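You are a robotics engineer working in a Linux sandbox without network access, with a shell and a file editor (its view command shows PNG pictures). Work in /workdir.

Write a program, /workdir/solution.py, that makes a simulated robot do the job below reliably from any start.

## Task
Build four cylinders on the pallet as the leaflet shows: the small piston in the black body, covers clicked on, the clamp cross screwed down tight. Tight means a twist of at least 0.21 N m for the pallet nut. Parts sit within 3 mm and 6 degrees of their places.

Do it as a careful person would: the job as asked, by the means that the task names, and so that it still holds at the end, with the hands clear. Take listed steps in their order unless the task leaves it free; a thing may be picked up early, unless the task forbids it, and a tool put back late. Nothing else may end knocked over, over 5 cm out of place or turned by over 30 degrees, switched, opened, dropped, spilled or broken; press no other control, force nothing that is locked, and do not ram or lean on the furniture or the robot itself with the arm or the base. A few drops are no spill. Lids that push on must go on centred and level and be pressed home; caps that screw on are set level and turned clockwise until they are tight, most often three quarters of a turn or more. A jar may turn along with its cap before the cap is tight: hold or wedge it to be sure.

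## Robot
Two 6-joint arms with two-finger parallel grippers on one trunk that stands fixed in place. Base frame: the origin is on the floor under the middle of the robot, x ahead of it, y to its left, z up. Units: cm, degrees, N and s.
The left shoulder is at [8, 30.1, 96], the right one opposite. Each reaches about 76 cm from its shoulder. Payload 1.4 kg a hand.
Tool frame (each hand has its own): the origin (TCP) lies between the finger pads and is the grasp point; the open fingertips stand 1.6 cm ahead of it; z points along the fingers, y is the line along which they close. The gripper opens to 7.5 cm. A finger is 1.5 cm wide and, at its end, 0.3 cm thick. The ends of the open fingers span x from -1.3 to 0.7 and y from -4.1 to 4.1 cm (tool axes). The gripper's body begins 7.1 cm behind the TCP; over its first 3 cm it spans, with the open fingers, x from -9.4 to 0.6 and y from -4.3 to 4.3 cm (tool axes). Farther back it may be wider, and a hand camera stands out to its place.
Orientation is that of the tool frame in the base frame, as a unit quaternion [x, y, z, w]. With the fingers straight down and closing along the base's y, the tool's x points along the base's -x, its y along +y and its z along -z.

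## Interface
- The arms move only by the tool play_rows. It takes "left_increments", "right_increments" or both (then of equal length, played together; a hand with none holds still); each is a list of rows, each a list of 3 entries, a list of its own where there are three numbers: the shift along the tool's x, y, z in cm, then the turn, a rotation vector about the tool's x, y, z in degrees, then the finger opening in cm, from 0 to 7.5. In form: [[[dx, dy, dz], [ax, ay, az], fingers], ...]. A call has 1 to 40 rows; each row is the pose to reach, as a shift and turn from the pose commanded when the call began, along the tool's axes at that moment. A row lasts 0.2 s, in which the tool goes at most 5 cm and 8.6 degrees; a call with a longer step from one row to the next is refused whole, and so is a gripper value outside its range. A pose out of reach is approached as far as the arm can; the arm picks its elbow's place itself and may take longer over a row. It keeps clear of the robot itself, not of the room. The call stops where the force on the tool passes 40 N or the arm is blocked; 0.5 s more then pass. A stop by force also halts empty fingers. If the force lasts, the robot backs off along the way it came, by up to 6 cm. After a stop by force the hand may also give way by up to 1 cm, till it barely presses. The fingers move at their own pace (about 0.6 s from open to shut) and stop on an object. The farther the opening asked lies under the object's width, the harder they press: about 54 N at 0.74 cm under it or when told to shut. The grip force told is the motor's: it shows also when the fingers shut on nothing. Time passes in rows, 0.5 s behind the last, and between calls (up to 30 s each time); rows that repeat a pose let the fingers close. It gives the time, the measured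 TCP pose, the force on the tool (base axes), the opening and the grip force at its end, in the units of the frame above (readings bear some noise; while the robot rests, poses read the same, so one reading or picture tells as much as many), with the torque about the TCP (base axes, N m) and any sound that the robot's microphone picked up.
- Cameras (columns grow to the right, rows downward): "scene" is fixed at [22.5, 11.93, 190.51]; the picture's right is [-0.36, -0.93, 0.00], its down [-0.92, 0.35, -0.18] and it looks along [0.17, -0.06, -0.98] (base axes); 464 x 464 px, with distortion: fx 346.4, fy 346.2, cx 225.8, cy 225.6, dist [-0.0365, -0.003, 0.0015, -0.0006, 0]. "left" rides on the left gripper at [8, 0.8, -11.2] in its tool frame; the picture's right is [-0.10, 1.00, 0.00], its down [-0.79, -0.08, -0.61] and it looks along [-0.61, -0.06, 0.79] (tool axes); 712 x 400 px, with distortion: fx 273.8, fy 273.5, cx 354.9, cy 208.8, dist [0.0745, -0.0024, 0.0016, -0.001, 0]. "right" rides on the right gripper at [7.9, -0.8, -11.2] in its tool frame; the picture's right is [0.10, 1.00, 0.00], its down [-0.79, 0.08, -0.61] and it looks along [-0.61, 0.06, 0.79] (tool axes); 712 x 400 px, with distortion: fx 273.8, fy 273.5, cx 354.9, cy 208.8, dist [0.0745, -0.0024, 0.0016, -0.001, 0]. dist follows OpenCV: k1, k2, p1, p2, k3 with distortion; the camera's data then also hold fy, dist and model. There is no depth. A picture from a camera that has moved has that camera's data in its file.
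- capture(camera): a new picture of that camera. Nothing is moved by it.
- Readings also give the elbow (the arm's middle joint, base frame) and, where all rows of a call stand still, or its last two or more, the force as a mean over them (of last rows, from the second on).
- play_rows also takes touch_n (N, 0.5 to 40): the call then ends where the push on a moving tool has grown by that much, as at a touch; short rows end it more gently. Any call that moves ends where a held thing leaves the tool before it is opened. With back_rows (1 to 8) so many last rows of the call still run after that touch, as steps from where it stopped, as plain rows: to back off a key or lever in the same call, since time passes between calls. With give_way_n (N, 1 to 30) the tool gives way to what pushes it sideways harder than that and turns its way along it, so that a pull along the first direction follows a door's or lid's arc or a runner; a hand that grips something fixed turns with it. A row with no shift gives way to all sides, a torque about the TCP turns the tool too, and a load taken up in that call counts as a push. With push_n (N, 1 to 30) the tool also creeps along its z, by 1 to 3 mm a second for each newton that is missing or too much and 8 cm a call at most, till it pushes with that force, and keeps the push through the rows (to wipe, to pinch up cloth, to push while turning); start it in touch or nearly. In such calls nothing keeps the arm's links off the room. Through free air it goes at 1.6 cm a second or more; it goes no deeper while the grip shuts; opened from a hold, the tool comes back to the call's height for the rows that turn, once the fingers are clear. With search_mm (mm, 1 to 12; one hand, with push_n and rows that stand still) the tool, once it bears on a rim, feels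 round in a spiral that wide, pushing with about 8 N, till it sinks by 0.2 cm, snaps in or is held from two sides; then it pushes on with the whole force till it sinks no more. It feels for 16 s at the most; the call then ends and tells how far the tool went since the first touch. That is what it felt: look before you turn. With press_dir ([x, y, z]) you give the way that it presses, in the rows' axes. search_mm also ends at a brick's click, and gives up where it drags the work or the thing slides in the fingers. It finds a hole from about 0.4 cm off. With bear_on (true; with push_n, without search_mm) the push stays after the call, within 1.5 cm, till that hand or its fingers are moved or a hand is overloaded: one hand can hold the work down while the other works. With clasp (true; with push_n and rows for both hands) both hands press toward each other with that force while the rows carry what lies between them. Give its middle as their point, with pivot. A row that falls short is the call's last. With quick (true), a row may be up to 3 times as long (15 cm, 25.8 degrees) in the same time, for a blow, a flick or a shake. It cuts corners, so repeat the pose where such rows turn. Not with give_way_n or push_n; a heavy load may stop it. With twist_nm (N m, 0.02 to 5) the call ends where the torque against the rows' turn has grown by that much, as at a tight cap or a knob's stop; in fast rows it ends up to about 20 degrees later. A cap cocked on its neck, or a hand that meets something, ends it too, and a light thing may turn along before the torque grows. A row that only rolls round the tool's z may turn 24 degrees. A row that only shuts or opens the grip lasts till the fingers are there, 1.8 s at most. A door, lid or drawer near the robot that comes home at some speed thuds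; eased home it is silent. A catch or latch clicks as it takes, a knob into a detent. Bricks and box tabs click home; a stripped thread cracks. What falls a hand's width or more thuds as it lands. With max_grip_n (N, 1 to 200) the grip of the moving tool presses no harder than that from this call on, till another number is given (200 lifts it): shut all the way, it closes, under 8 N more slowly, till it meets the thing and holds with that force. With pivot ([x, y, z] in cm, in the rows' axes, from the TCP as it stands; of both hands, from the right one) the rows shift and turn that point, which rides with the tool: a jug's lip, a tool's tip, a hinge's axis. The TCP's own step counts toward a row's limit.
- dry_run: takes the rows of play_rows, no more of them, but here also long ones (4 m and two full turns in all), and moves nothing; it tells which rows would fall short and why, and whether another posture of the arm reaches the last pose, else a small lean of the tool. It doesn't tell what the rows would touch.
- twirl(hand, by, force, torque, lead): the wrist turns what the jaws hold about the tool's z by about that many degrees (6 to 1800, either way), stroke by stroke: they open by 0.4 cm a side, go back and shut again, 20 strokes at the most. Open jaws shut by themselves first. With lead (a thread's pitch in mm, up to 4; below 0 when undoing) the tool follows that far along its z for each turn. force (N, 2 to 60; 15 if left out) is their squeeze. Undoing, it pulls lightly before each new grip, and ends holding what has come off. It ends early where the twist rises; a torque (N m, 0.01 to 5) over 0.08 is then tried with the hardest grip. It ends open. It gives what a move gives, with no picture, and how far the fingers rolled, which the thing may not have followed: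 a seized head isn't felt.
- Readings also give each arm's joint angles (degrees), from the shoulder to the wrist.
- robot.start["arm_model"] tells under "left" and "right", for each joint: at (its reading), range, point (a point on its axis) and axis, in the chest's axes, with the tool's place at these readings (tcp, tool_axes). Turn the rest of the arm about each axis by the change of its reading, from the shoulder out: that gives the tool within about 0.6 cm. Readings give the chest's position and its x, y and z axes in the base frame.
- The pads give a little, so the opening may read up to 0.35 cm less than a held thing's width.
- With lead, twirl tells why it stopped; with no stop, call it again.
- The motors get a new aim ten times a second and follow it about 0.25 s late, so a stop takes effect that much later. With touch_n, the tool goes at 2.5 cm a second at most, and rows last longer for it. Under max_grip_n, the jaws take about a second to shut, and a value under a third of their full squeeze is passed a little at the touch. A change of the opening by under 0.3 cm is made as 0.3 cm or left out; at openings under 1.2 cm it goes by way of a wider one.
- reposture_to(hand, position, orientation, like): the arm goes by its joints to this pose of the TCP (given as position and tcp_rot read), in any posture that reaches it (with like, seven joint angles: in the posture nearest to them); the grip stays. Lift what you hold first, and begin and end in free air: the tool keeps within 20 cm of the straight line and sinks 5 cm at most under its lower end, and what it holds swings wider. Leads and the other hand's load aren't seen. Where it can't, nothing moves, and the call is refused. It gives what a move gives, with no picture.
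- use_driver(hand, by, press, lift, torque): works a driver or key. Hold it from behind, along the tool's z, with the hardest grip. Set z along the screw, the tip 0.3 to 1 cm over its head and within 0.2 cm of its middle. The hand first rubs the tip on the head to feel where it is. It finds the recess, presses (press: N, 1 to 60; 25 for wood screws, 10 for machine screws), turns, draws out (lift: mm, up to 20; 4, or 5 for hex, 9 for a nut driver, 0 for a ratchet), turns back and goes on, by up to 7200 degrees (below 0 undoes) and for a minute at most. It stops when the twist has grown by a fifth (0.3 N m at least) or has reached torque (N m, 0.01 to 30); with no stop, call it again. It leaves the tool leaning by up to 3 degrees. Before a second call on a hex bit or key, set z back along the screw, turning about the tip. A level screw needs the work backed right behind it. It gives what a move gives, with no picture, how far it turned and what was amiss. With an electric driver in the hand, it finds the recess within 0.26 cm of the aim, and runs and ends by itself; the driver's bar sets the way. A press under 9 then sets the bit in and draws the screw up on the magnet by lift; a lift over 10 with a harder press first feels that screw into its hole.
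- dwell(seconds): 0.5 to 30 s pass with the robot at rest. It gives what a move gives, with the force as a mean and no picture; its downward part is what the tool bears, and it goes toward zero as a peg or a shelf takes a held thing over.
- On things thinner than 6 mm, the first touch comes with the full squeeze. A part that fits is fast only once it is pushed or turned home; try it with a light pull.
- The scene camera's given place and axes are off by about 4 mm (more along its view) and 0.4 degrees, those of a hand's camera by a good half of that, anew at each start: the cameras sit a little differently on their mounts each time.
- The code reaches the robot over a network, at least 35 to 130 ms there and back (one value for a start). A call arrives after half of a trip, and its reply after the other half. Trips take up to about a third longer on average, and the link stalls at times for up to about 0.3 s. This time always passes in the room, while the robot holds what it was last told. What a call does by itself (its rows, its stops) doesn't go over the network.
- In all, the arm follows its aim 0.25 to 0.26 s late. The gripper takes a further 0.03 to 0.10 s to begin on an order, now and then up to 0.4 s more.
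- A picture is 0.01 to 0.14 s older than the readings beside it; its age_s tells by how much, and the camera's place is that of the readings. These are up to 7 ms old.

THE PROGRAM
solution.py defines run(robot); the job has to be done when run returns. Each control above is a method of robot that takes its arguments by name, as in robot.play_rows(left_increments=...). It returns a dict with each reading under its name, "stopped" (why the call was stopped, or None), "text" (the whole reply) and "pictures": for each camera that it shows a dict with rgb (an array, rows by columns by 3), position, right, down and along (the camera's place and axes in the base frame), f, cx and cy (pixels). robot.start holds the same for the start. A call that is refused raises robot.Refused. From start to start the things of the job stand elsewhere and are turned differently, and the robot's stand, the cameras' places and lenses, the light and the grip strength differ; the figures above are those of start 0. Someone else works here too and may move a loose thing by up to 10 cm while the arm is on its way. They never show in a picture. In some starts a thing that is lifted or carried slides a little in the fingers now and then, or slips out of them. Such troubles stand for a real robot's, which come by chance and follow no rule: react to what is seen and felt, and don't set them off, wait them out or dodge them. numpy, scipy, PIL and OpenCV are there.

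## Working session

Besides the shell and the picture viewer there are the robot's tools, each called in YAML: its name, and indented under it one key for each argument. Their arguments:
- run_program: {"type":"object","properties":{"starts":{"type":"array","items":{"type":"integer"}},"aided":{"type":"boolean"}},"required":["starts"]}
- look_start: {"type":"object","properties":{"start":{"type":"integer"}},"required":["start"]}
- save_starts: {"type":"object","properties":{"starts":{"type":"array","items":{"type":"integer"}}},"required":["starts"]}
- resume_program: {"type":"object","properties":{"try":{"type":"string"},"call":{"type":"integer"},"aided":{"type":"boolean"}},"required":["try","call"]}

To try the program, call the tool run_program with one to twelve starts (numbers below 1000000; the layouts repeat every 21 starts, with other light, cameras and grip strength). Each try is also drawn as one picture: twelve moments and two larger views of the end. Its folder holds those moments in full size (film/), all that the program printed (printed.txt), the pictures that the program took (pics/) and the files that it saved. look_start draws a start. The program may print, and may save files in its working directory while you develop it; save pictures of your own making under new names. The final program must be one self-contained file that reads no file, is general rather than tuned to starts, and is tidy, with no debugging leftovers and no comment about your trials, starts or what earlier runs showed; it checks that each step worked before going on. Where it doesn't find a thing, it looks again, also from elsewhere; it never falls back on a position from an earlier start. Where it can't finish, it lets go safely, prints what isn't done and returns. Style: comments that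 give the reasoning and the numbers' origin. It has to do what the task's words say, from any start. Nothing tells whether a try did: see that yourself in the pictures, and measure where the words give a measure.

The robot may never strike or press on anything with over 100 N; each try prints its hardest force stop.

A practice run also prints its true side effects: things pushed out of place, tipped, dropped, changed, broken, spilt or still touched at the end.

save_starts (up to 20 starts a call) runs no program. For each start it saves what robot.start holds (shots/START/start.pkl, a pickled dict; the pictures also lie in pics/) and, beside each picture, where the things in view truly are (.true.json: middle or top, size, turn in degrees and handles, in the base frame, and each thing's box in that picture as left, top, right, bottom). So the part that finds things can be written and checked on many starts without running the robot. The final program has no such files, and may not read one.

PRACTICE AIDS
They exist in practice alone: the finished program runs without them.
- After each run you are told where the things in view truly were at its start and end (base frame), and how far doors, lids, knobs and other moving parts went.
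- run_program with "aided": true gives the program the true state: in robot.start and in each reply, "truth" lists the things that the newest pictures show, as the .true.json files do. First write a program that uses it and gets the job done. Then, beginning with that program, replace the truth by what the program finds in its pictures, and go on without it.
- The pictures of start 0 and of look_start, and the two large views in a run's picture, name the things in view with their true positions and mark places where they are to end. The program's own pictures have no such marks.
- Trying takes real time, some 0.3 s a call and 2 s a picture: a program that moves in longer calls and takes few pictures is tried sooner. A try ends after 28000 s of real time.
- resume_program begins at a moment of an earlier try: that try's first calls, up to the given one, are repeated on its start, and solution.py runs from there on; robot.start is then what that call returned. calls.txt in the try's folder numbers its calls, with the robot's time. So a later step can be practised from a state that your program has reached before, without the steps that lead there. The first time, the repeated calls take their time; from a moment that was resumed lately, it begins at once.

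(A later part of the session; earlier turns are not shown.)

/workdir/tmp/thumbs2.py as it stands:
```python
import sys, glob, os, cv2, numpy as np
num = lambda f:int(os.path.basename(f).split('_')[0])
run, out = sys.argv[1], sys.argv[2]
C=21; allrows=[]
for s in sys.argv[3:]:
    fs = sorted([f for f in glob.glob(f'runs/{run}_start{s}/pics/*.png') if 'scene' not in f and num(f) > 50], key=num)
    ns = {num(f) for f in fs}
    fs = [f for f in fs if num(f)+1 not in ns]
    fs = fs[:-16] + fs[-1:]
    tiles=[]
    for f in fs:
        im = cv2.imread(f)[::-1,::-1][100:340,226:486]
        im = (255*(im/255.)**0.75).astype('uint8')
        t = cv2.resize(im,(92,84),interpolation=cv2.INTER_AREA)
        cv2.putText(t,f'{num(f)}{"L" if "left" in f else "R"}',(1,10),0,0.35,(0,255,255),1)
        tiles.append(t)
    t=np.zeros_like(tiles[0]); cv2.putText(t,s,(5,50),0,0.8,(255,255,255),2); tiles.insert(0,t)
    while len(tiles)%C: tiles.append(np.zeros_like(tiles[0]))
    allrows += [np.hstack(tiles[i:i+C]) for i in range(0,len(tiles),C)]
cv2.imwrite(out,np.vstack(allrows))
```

View /workdir/tmp/a.png

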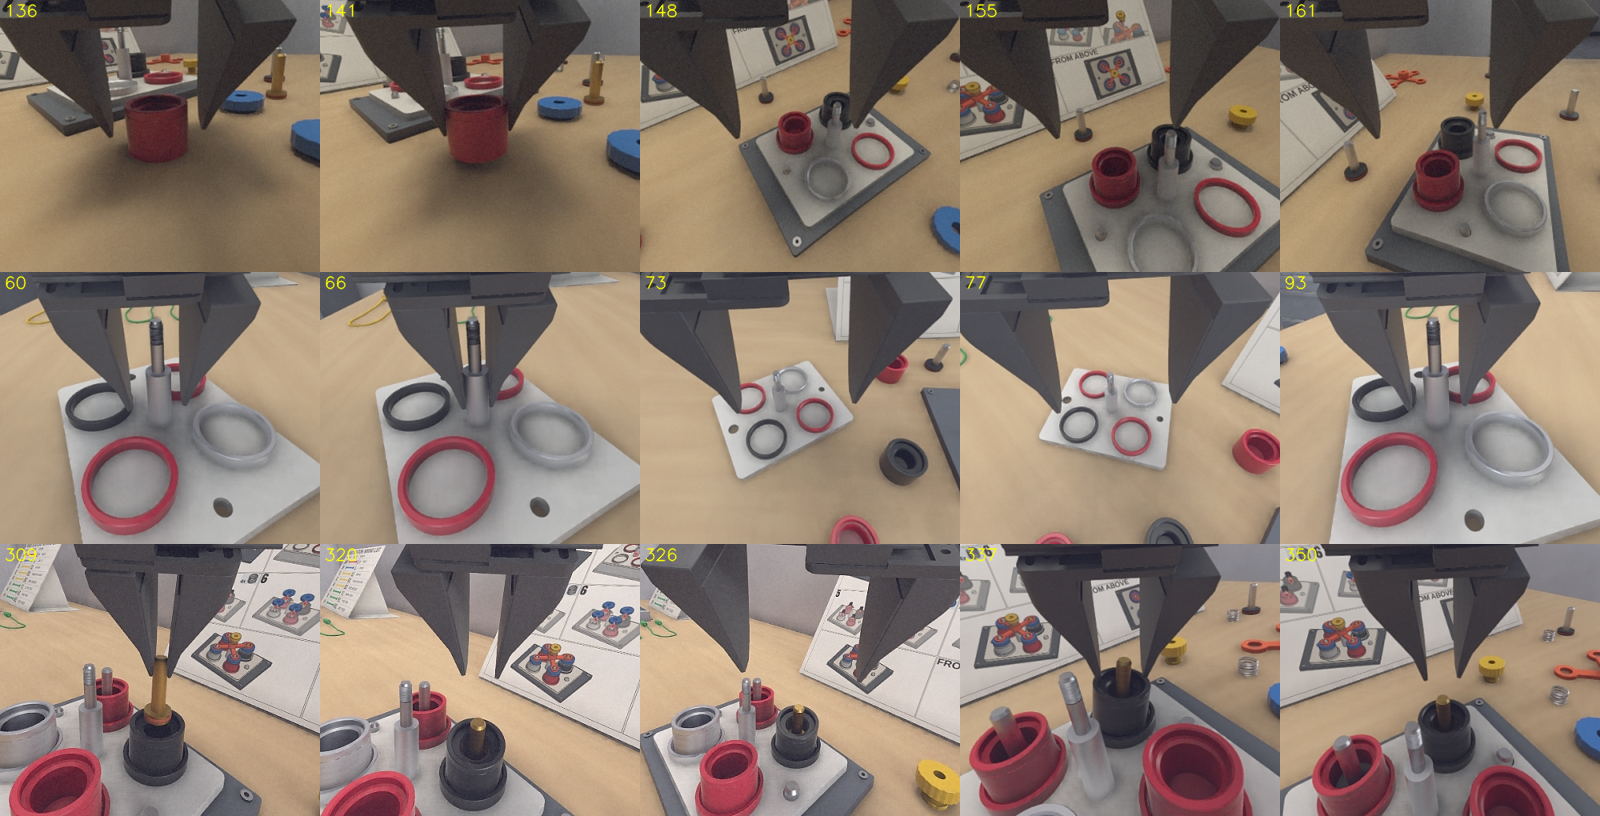

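run_program:
  starts: [2124,2125,2126,2127,2128,2129,2130,2131,2132]

```text
start 2124: the program ran to its end; ended at 782 s after 626 calls; force stops 0; side effects: none; picture: runs/032_start2124/film.png
truly, at the start (base frame, cm): cylinder pallet middle [49.6, 34.1, 78.0], turned -9.0 degrees; cylinder body middle [60.1, 12.2, 75.6], turned -116.0 degrees; large piston middle [47.1, -28.7, 76.3], turned 154.0 degrees; return spring middle [61.0, 0.8, 74.8], turned -91.0 degrees; cylinder body middle [29.0, -12.3, 75.6], turned -146.0 degrees; small piston middle [30.1, -1.4, 76.3], turned 165.0 degrees; return spring middle [41.4, -28.2, 74.8], turned -150.0 degrees; cylinder body middle [32.6, 15.9, 75.6], turned 112.0 degrees; large piston middle [32.6, -20.7, 76.3], turned 96.0 degrees; return spring middle [37.4, 1.8, 74.8], turned 152.0 degrees; cylinder body middle [31.2, 8.2, 75.6], turned 74.0 degrees; large piston middle [37.5, 7.3, 76.3], turned -46.0 degrees; return spring middle [24.8, -18.7, 74.8], turned 63.0 degrees; clamp cross middle [44.5, -17.7, 75.1], turned -113.0 degrees; cylinder cover middle [22.9, 1.0, 74.7], turned 106.0 degrees; cylinder cover middle [33.7, 34.1, 74.7], turned -118.0 degrees
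truly, at the end (base frame, cm): cylinder pallet middle [46.5, 2.0, 79.0], turned -90.0 degrees; cylinder body middle [43.1, -1.5, 77.4], turned -95.0 degrees; large piston middle [43.1, -1.5, 78.5], turned -170.0 degrees; cylinder body middle [49.9, -1.5, 77.4], turned -121.0 degrees; small piston middle [49.9, -1.4, 78.5], turned 150.0 degrees; cylinder body middle [43.2, 5.4, 77.4], turned 106.0 degrees; large piston middle [43.2, 5.3, 78.5], turned 119.0 degrees; cylinder body middle [50.0, 5.3, 77.4], turned 122.0 degrees; large piston middle [50.0, 5.3, 78.5], turned -42.0 degrees; clamp cross middle [46.5, 1.9, 81.1], turned -91.0 degrees; cylinder cover middle [43.2, 5.4, 79.2], turned 120.0 degrees; cylinder cover middle [50.0, 5.3, 79.2], turned -128.0 degrees; cylinder cover middle [43.1, -1.5, 79.2], turned 28.0 degrees; cylinder cover middle [49.9, -1.5, 79.2], turned 78.0 degrees; pallet nut middle [46.5, 2.0, 83.5], turned -86.0 degrees
The four cylinders are built: 4 clicks were heard, and the nut took 0.39 N m.

start 2125: the program ran to its end; ended at 948 s after 772 calls; force stops 0; side effects: none; picture: runs/032_start2125/film.png
truly, at the start (base frame, cm): cylinder pallet middle [60.0, 34.8, 78.0], turned 105.0 degrees; cylinder body middle [61.7, 53.5, 75.6], turned 37.0 degrees; large piston middle [71.9, -19.0, 76.3], turned -19.0 degrees; return spring middle [36.9, 23.5, 74.8], turned 81.0 degrees; cylinder body middle [39.5, 44.6, 75.6], turned -10.0 degrees; small piston middle [47.6, -6.1, 76.3], turned 97.0 degrees; return spring middle [39.8, -8.6, 74.8], turned -121.0 degrees; cylinder body middle [46.3, 36.1, 75.6], turned -79.0 degrees; large piston middle [38.7, 5.5, 76.3], turned -28.0 degrees; return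 spring middle [45.5, -20.3, 74.8], turned -109.0 degrees; cylinder body middle [50.3, 51.4, 75.6], turned 64.0 degrees; large piston middle [34.2, -8.7, 76.3], turned -50.0 degrees; return spring middle [54.8, -29.4, 74.8], turned -82.0 degrees; clamp cross middle [61.6, -6.7, 75.1], turned -115.0 degrees; cylinder cover middle [41.2, 16.5, 74.7], turned -50.0 degrees; cylinder cover middle [35.8, 35.8, 74.7], turned -121.0 degrees
truly, at the end (base frame, cm): cylinder pallet middle [56.5, 12.0, 79.0], turned -90.0 degrees; cylinder body middle [53.1, 8.7, 77.4], turned 7.0 degrees; large piston middle [53.2, 15.4, 78.5], turned 15.0 degrees; cylinder body middle [59.8, 8.6, 77.4], turned -75.0 degrees; cylinder body middle [53.2, 15.4, 77.4], turned -111.0 degrees; large piston middle [53.1, 8.7, 78.5], turned -16.0 degrees; cylinder body middle [60.0, 15.4, 77.4], turned 58.0 degrees; large piston middle [60.0, 15.4, 78.5], turned -11.0 degrees; clamp cross middle [56.5, 12.0, 81.1], turned -90.0 degrees; cylinder cover middle [59.8, 8.6, 79.2], turned -55.0 degrees; cylinder cover middle [53.1, 8.7, 79.2], turned -133.0 degrees; cylinder cover middle [60.0, 15.4, 79.2], turned 40.0 degrees; cylinder cover middle [53.2, 15.4, 79.2], turned 113.0 degrees; pallet nut middle [56.5, 12.0, 83.5], turned 156.0 degrees; yellow patch lead middle [39.0, 73.0, 74.3]; green patch lead middle [47.2, 73.0, 74.3]
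The four cylinders are built: 4 clicks were heard, and the nut took 0.41 N m.

start 2126: the program ran to its end; ended at 1051 s after 741 calls; force stops 0; side effects: none; picture: runs/032_start2126/film.png
truly, at the start (base frame, cm): cylinder pallet middle [62.8, 30.2, 78.0], turned -93.0 degrees; cylinder body middle [43.0, 9.0, 75.6], turned -168.0 degrees; large piston middle [80.4, -23.0, 76.3], turned 167.0 degrees; return spring middle [51.4, -11.7, 74.8], turned 166.0 degrees; cylinder body middle [44.0, 41.7, 75.6], turned 100.0 degrees; small piston middle [41.6, -33.7, 76.3], turned -50.0 degrees; return spring middle [49.6, -38.1, 74.8], turned -84.0 degrees; cylinder body middle [49.0, 31.3, 75.6], turned -161.0 degrees; large piston middle [49.1, -31.9, 76.3], turned -17.0 degrees; return spring middle [37.4, 16.6, 74.8], turned -86.0 degrees; cylinder body middle [42.6, 49.8, 75.6], turned 81.0 degrees; large piston middle [36.8, -19.8, 76.3], turned -5.0 degrees; return spring middle [59.5, -29.9, 74.8], turned 145.0 degrees; clamp cross middle [63.8, -15.3, 75.1], turned 96.0 degrees; cylinder cover middle [43.1, 18.9, 74.7], turned -4.0 degrees; cylinder cover middle [34.8, 21.3, 74.7], turned 10.0 degrees
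truly, at the end (base frame, cm): cylinder pallet middle [56.5, 7.0, 79.0], turned -90.0 degrees; cylinder body middle [53.1, 3.6, 77.4], turned -177.0 degrees; large piston middle [53.1, 3.6, 78.5], turned -163.0 degrees; cylinder body middle [59.8, 3.5, 77.4], turned 13.0 degrees; cylinder body middle [53.1, 10.4, 77.4], turned 174.0 degrees; large piston middle [53.1, 10.3, 78.5], turned 24.0 degrees; cylinder body middle [59.9, 10.3, 77.4], turned -23.0 degrees; large piston middle [59.9, 10.3, 78.5], turned 30.0 degrees; clamp cross middle [56.5, 6.9, 81.1], turned 89.0 degrees; cylinder cover middle [53.1, 3.6, 79.2], turned 11.0 degrees; cylinder cover middle [53.1, 10.4, 79.2], turned 7.0 degrees; cylinder cover middle [59.9, 10.3, 79.2], turned 138.0 degrees; cylinder cover middle [59.8, 3.5, 79.2], turned -39.0 degrees; pallet nut middle [56.5, 7.0, 83.5], turned 117.0 degrees; green patch lead middle [55.4, 68.0, 74.3]; green patch lead middle [63.6, 68.0, 74.3]
The four cylinders are built: 4 clicks were heard, and the nut took 0.45 N m.

start 2127: the program ran to its end; ended at 883 s after 698 calls; force stops 0; side effects: none; picture: runs/032_start2127/film.png
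truly, at the start (base frame, cm): cylinder pallet middle [67.1, 43.3, 78.0], turned 161.0 degrees; cylinder body middle [37.6, 55.0, 75.6], turned -166.0 degrees; large piston middle [47.7, -2.9, 76.3], turned -51.0 degrees; return spring middle [34.7, 16.7, 74.8], turned 40.0 degrees; cylinder body middle [68.8, 21.6, 75.6], turned 153.0 degrees; small piston middle [40.6, 4.4, 76.3], turned 150.0 degrees; return spring middle [39.0, -19.7, 74.8], turned -147.0 degrees; cylinder body middle [48.9, 30.0, 75.6], turned 13.0 degrees; large piston middle [34.7, -22.3, 76.3], turned 171.0 degrees; return spring middle [45.5, -11.6, 74.8], turned 48.0 degrees; cylinder body middle [42.6, 29.3, 75.6], turned -94.0 degrees; large piston middle [33.9, -6.1, 76.3], turned 109.0 degrees; return spring middle [35.1, 3.1, 74.8], turned -85.0 degrees; clamp cross middle [58.0, -7.4, 75.1], turned 124.0 degrees; cylinder cover middle [34.1, 21.9, 74.7], turned 91.0 degrees; cylinder cover middle [42.3, 10.3, 74.7], turned -84.0 degrees
truly, at the end (base frame, cm): cylinder pallet middle [56.5, 12.0, 79.0], turned -90.0 degrees; cylinder body middle [53.1, 8.7, 77.4], turned 157.0 degrees; large piston middle [59.9, 15.5, 78.5], turned -32.0 degrees; cylinder body middle [59.8, 8.6, 77.4], turned 132.0 degrees; cylinder body middle [53.1, 15.5, 77.4], turned -8.0 degrees; large piston middle [53.1, 8.7, 78.5], turned -155.0 degrees; cylinder body middle [59.9, 15.4, 77.4], turned -75.0 degrees; large piston middle [53.1, 15.5, 78.5], turned 141.0 degrees; clamp cross middle [56.5, 12.0, 81.1], turned 179.0 degrees; cylinder cover middle [59.8, 8.6, 79.2], turned 80.0 degrees; cylinder cover middle [59.9, 15.4, 79.2], turned -45.0 degrees; cylinder cover middle [53.1, 15.5, 79.2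], turned -74.0 degrees; cylinder cover middle [53.1, 8.7, 79.2], turned -178.0 degrees; pallet nut middle [56.5, 12.0, 83.5], turned 53.0 degrees; green patch lead middle [55.4, 73.0, 74.3]
The four cylinders are built: 4 clicks were heard, and the nut took 0.48 N m.

start 2128: the program ran to its end; ended at 1167 s after 912 calls; force stops 0; side effects: none; picture: runs/032_start2128/film.png
truly, at the start (base frame, cm): cylinder pallet middle [56.6, 42.2, 78.0], turned -127.0 degrees; cylinder body middle [31.7, 29.3, 75.6], turned 3.0 degrees; large piston middle [59.5, 18.9, 76.3], turned 126.0 degrees; return spring middle [34.1, -29.1, 74.8], turned 52.0 degrees; cylinder body middle [34.4, 2.1, 75.6], turned -156.0 degrees; small piston middle [35.7, -22.1, 76.3], turned -52.0 degrees; return spring middle [38.7, 10.2, 74.8], turned 67.0 degrees; cylinder body middle [40.7, 34.7, 75.6], turned -87.0 degrees; large piston middle [38.9, -6.4, 76.3], turned 121.0 degrees; return spring middle [51.5, -24.9, 74.8], turned -20.0 degrees; cylinder body middle [42.9, 23.2, 75.6], turned -78.0 degrees; large piston middle [49.1, -17.6, 76.3], turned 101.0 degrees; return spring middle [29.2, -17.3, 74.8], turned 170.0 degrees; clamp cross middle [58.6, -12.2, 75.1], turned 164.0 degrees; cylinder cover middle [42.0, 45.9, 74.7], turned -47.0 degrees; cylinder cover middle [30.0, 22.8, 74.7], turned 149.0 degrees
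truly, at the end (base frame, cm): cylinder pallet middle [51.5, 7.0, 79.0], turned -90.0 degrees; cylinder body middle [48.1, 3.6, 77.4], turned 44.0 degrees; large piston middle [48.2, 10.3, 78.5], turned 110.0 degrees; cylinder body middle [54.9, 3.5, 77.4], turned -144.0 degrees; cylinder body middle [48.2, 10.4, 77.4], turned -121.0 degrees; large piston middle [54.9, 10.3, 78.5], turned 150.0 degrees; cylinder body middle [54.9, 10.3, 77.4], turned -47.0 degrees; large piston middle [48.1, 3.6, 78.5], turned 125.0 degrees; clamp cross middle [51.5, 7.0, 81.1], turned 179.0 degrees; cylinder cover middle [54.9, 10.3, 79.2], turned -72.0 degrees; cylinder cover middle [48.1, 3.6, 79.2], turned 124.0 degrees; cylinder cover middle [54.9, 3.5, 79.2], turned 3.0 degrees; cylinder cover middle [48.2, 10.4, 79.2], turned -50.0 degrees; pallet nut middle [51.5, 7.0, 83.5], turned -8.0 degrees; yellow patch lead middle [34.0, 68.0, 74.3]; green patch lead middle [42.2, 68.0, 74.3]
The four cylinders are built: 4 clicks were heard, and the nut took 0.41 N m.

start 2129: the program ran to its end; ended at 882 s after 681 calls; force stops 0; side effects: none; picture: runs/032_start2129/film.png
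truly, at the start (base frame, cm): cylinder pallet middle [54.5, 32.6, 78.0], turned -105.0 degrees; cylinder body middle [30.9, 44.7, 75.6], turned 163.0 degrees; large piston middle [39.4, -37.1, 76.3], turned -146.0 degrees; return spring middle [28.2, -15.9, 74.8], turned -2.0 degrees; cylinder body middle [35.5, 35.2, 75.6], turned -165.0 degrees; small piston middle [41.9, -5.6, 76.3], turned 43.0 degrees; return spring middle [65.3, -27.9, 74.8], turned 154.0 degrees; cylinder body middle [37.4, 48.1, 75.6], turned 105.0 degrees; large piston middle [60.8, -7.1, 76.3], turned 20.0 degrees; return spring middle [33.9, -4.4, 74.8], turned -34.0 degrees; cylinder body middle [34.8, 1.4, 75.6], turned -79.0 degrees; large piston middle [39.4, -28.1, 76.3], turned 31.0 degrees; return spring middle [27.6, -9.2, 74.8], turned 107.0 degrees; clamp cross middle [55.1, -17.1, 75.1], turned 95.0 degrees; cylinder cover middle [30.3, 18.4, 74.7], turned 136.0 degrees; cylinder cover middle [36.9, -13.2, 74.7], turned -103.0 degrees
truly, at the end (base frame, cm): cylinder pallet middle [51.5, 7.0, 79.0], turned -90.0 degrees; cylinder body middle [48.1, 3.6, 77.4], turned 110.0 degrees; large piston middle [48.1, 10.4, 78.5], turned -91.0 degrees; cylinder body middle [54.9, 3.6, 77.4], turned 154.0 degrees; small piston middle [54.9, 3.6, 78.5], turned 58.0 degrees; cylinder body middle [48.1, 10.4, 77.4], turned 44.0 degrees; large piston middle [54.9, 10.4, 78.5], turned 30.0 degrees; cylinder body middle [54.9, 10.4, 77.4], turned -14.0 degrees; large piston middle [48.1, 3.5, 78.5], turned 65.0 degrees; clamp cross middle [51.5, 7.0, 81.1], turned 90.0 degrees; cylinder cover middle [48.1, 3.6, 79.2], turned 111.0 degrees; cylinder cover middle [54.9, 3.6, 79.2],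 turned -79.0 degrees; cylinder cover middle [48.1, 10.4, 79.2], turned -150.0 degrees; cylinder cover middle [54.9, 10.4, 79.2], turned 45.0 degrees; pallet nut middle [51.5, 7.0, 83.5], turned 98.0 degrees; yellow patch lead middle [34.0, 68.0, 74.3]
The four cylinders are built: 4 clicks were heard, and the nut took 0.36 N m.

start 2130: the program ran to its end; ended at 1014 s after 738 calls; force stops 0; side effects: none; picture: runs/032_start2130/film.png
truly, at the start (base frame, cm): cylinder pallet middle [58.7, 32.4, 78.0], turned -105.0 degrees; cylinder body middle [46.5, 32.3, 75.6], turned 9.0 degrees; large piston middle [67.4, -8.0, 76.3], turned 90.0 degrees; return spring middle [51.4, -23.0, 74.8], turned -9.0 degrees; cylinder body middle [44.5, 2.1, 75.6], turned -87.0 degrees; small piston middle [34.8, -40.8, 76.3], turned -67.0 degrees; return spring middle [56.9, -39.8, 74.8], turned -92.0 degrees; cylinder body middle [63.2, 16.7, 75.6], turned 27.0 degrees; large piston middle [39.0, -10.9, 76.3], turned 128.0 degrees; return spring middle [38.6, -24.8, 74.8], turned 60.0 degrees; cylinder body middle [69.6, 0.0, 75.6], turned 175.0 degrees; large piston middle [36.6, -34.5, 76.3], turned 157.0 degrees; return spring middle [34.1, -26.1, 74.8], turned -163.0 degrees; clamp cross middle [63.3, -24.6, 75.1], turned 173.0 degrees; cylinder cover middle [34.7, 5.8, 74.7], turned 31.0 degrees; cylinder cover middle [45.2, 9.6, 74.7], turned 36.0 degrees
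truly, at the end (base frame, cm): cylinder pallet middle [56.5, -3.0, 79.0], turned -90.0 degrees; cylinder body middle [60.0, 0.4, 77.4], turned -65.0 degrees; large piston middle [53.1, -6.4, 78.5], turned 85.0 degrees; cylinder body middle [59.9, -6.4, 77.4], turned -55.0 degrees; small piston middle [59.9, -6.4, 78.5], turned -21.0 degrees; cylinder body middle [53.2, 0.4, 77.4], turned 12.0 degrees; large piston middle [60.0, 0.4, 78.5], turned 147.0 degrees; cylinder body middle [53.1, -6.4, 77.4], turned 176.0 degrees; large piston middle [53.2, 0.4, 78.5], turned -158.0 degrees; clamp cross middle [56.5, -3.0, 81.1], turned -179.0 degrees; cylinder cover middle [60.0, 0.4, 79.2], turned 11.0 degrees; cylinder cover middle [59.9, -6.4, 79.2], turned 42.0 degrees; cylinder cover middle [53.2, 0.4, 79.2], turned 61.0 degrees; cylinder cover middle [53.1, -6.4, 79.2], turned 21.0 degrees; pallet nut middle [56.5, -3.0, 83.5], turned 142.0 degrees; yellow patch lead middle [39.0, 58.0, 74.3]
The four cylinders are built: 4 clicks were heard, and the nut took 0.42 N m.

start 2131: the program ran to its end; ended at 1104 s after 862 calls; force stops 0; side effects: none; picture: runs/032_start2131/film.png
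truly, at the start (base frame, cm): cylinder pallet middle [70.5, 33.0, 78.0], turned -17.0 degrees; cylinder body middle [34.4, 8.7, 75.6], turned -46.0 degrees; large piston middle [67.0, -1.0, 76.3], turned 6.0 degrees; return spring middle [63.9, -36.5, 74.8], turned -4.0 degrees; cylinder body middle [42.8, -2.0, 75.6], turned 53.0 degrees; small piston middle [50.3, -20.0, 76.3], turned 29.0 degrees; return spring middle [48.7, -36.0, 74.8], turned 88.0 degrees; cylinder body middle [37.1, 21.1, 75.6], turned -83.0 degrees; large piston middle [39.9, -38.5, 76.3], turned -34.0 degrees; return spring middle [31.5, -11.7, 74.8], turned 162.0 degrees; cylinder body middle [60.9, 18.6, 75.6], turned -39.0 degrees; large piston middle [48.5, -42.5, 76.3], turned 25.0 degrees; return spring middle [38.0, -22.1, 74.8], turned -165.0 degrees; clamp cross middle [62.3, -23.4, 75.1], turned -63.0 degrees; cylinder cover middle [53.6, 21.4, 74.7], turned 101.0 degrees; cylinder cover middle [36.5, -29.1, 74.7], turned 59.0 degrees
truly, at the end (base frame, cm): cylinder pallet middle [56.5, -3.0, 79.0], turned -90.0 degrees; cylinder body middle [60.0, 0.3, 77.4], turned -80.0 degrees; large piston middle [53.0, -6.5, 78.5], turned -3.0 degrees; cylinder body middle [59.9, -6.5, 77.4], turned 84.0 degrees; small piston middle [59.9, -6.5, 78.5], turned 44.0 degrees; cylinder body middle [53.1, 0.3, 77.4], turned -103.0 degrees; large piston middle [60.0, 0.3, 78.5], turned 18.0 degrees; cylinder body middle [53.0, -6.4, 77.4], turned -29.0 degrees; large piston middle [53.1, 0.3, 78.5], turned 81.0 degrees; clamp cross middle [56.5, -3.1, 81.1], turned -1.0 degrees; cylinder cover middle [60.0, 0.3, 79.2], turned 64.0 degrees; cylinder cover middle [59.9, -6.5, 79.2],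 turned 98.0 degrees; cylinder cover middle [53.0, -6.4, 79.2], turned 61.0 degrees; cylinder cover middle [53.1, 0.3, 79.2], turned 171.0 degrees; pallet nut middle [56.5, -3.0, 83.5], turned 81.0 degrees; yellow patch lead middle [39.0, 58.0, 74.3]
The four cylinders are built: 4 clicks were heard, and the nut took 0.46 N m.

start 2132: the program ran to its end; ended at 955 s after 790 calls; force stops 0; side effects: none; picture: runs/032_start2132/film.png
truly, at the start (base frame, cm): cylinder pallet middle [56.7, 20.2, 78.0], turned -85.0 degrees; cylinder body middle [58.8, 34.7, 75.6], turned 11.0 degrees; large piston middle [57.3, 8.7, 76.3], turned -3.0 degrees; return spring middle [37.9, -47.9, 74.8], turned 140.0 degrees; cylinder body middle [37.1, 0.2, 75.6], turned 163.0 degrees; small piston middle [44.9, -34.9, 76.3], turned 90.0 degrees; return spring middle [65.1, 1.4, 74.8], turned -42.0 degrees; cylinder body middle [32.6, 13.4, 75.6], turned -37.0 degrees; large piston middle [39.7, -43.2, 76.3], turned 124.0 degrees; return spring middle [33.4, -18.4, 74.8], turned 95.0 degrees; cylinder body middle [43.0, 31.5, 75.6], turned 122.0 degrees; large piston middle [42.4, 12.3, 76.3], turned 34.0 degrees; return spring middle [56.8, -43.3, 74.8], turned -118.0 degrees; clamp cross middle [57.6, -22.0, 75.1], turned 88.0 degrees; cylinder cover middle [34.5, -8.4, 74.7], turned 129.0 degrees; cylinder cover middle [34.1, 27.5, 74.7], turned 170.0 degrees
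truly, at the end (base frame, cm): cylinder pallet middle [51.5, -3.0, 79.0], turned -90.0 degrees; cylinder body middle [54.9, 0.3, 77.4], turned -79.0 degrees; large piston middle [48.0, -6.4, 78.5], turned -19.0 degrees; cylinder body middle [54.8, -6.4, 77.4], turned 98.0 degrees; small piston middle [54.8, -6.5, 78.5], turned 121.0 degrees; return spring middle [48.0, -6.5, 77.7], turned -53.0 degrees; cylinder body middle [48.1, 0.4, 77.4], turned -42.0 degrees; large piston middle [48.1, 0.4, 78.5], turned 178.0 degrees; cylinder body middle [48.0, -6.4, 77.4], turned 115.0 degrees; large piston middle [54.8, 0.3, 78.5], turned 30.0 degrees; clamp cross middle [51.5, -3.0, 81.1], turned 89.0 degrees; cylinder cover middle [48.0, -6.4, 79.2], turned 116.0 degrees; cylinder cover middle [48.1, 0.4, 79.2], turned 139.0 degrees; cylinder cover middle [54.8, -6.4, 79.2], turned -60.0 degrees; cylinder cover middle [54.9, 0.3, 79.2], turned 176.0 degrees; pallet nut middle [51.5, -3.0, 83.5], turned -159.0 degrees
The four cylinders are built: 4 clicks were heard, and the nut took 0.38 N m.
```

```bash
cd /workdir && cmp solution.py runs/032_start2124/solution.py && cmp solution.py runs/031_start2112/solution.py && echo same && python tmp/thumbs2.py 032 tmp/a.png 2124 2125 2126; python tmp/thumbs2.py 032 tmp/b.png 2127 2128 2129;  python tmp/thumbs2.py 032 tmp/c.png 2130 2131 2132
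```

```text
same
```

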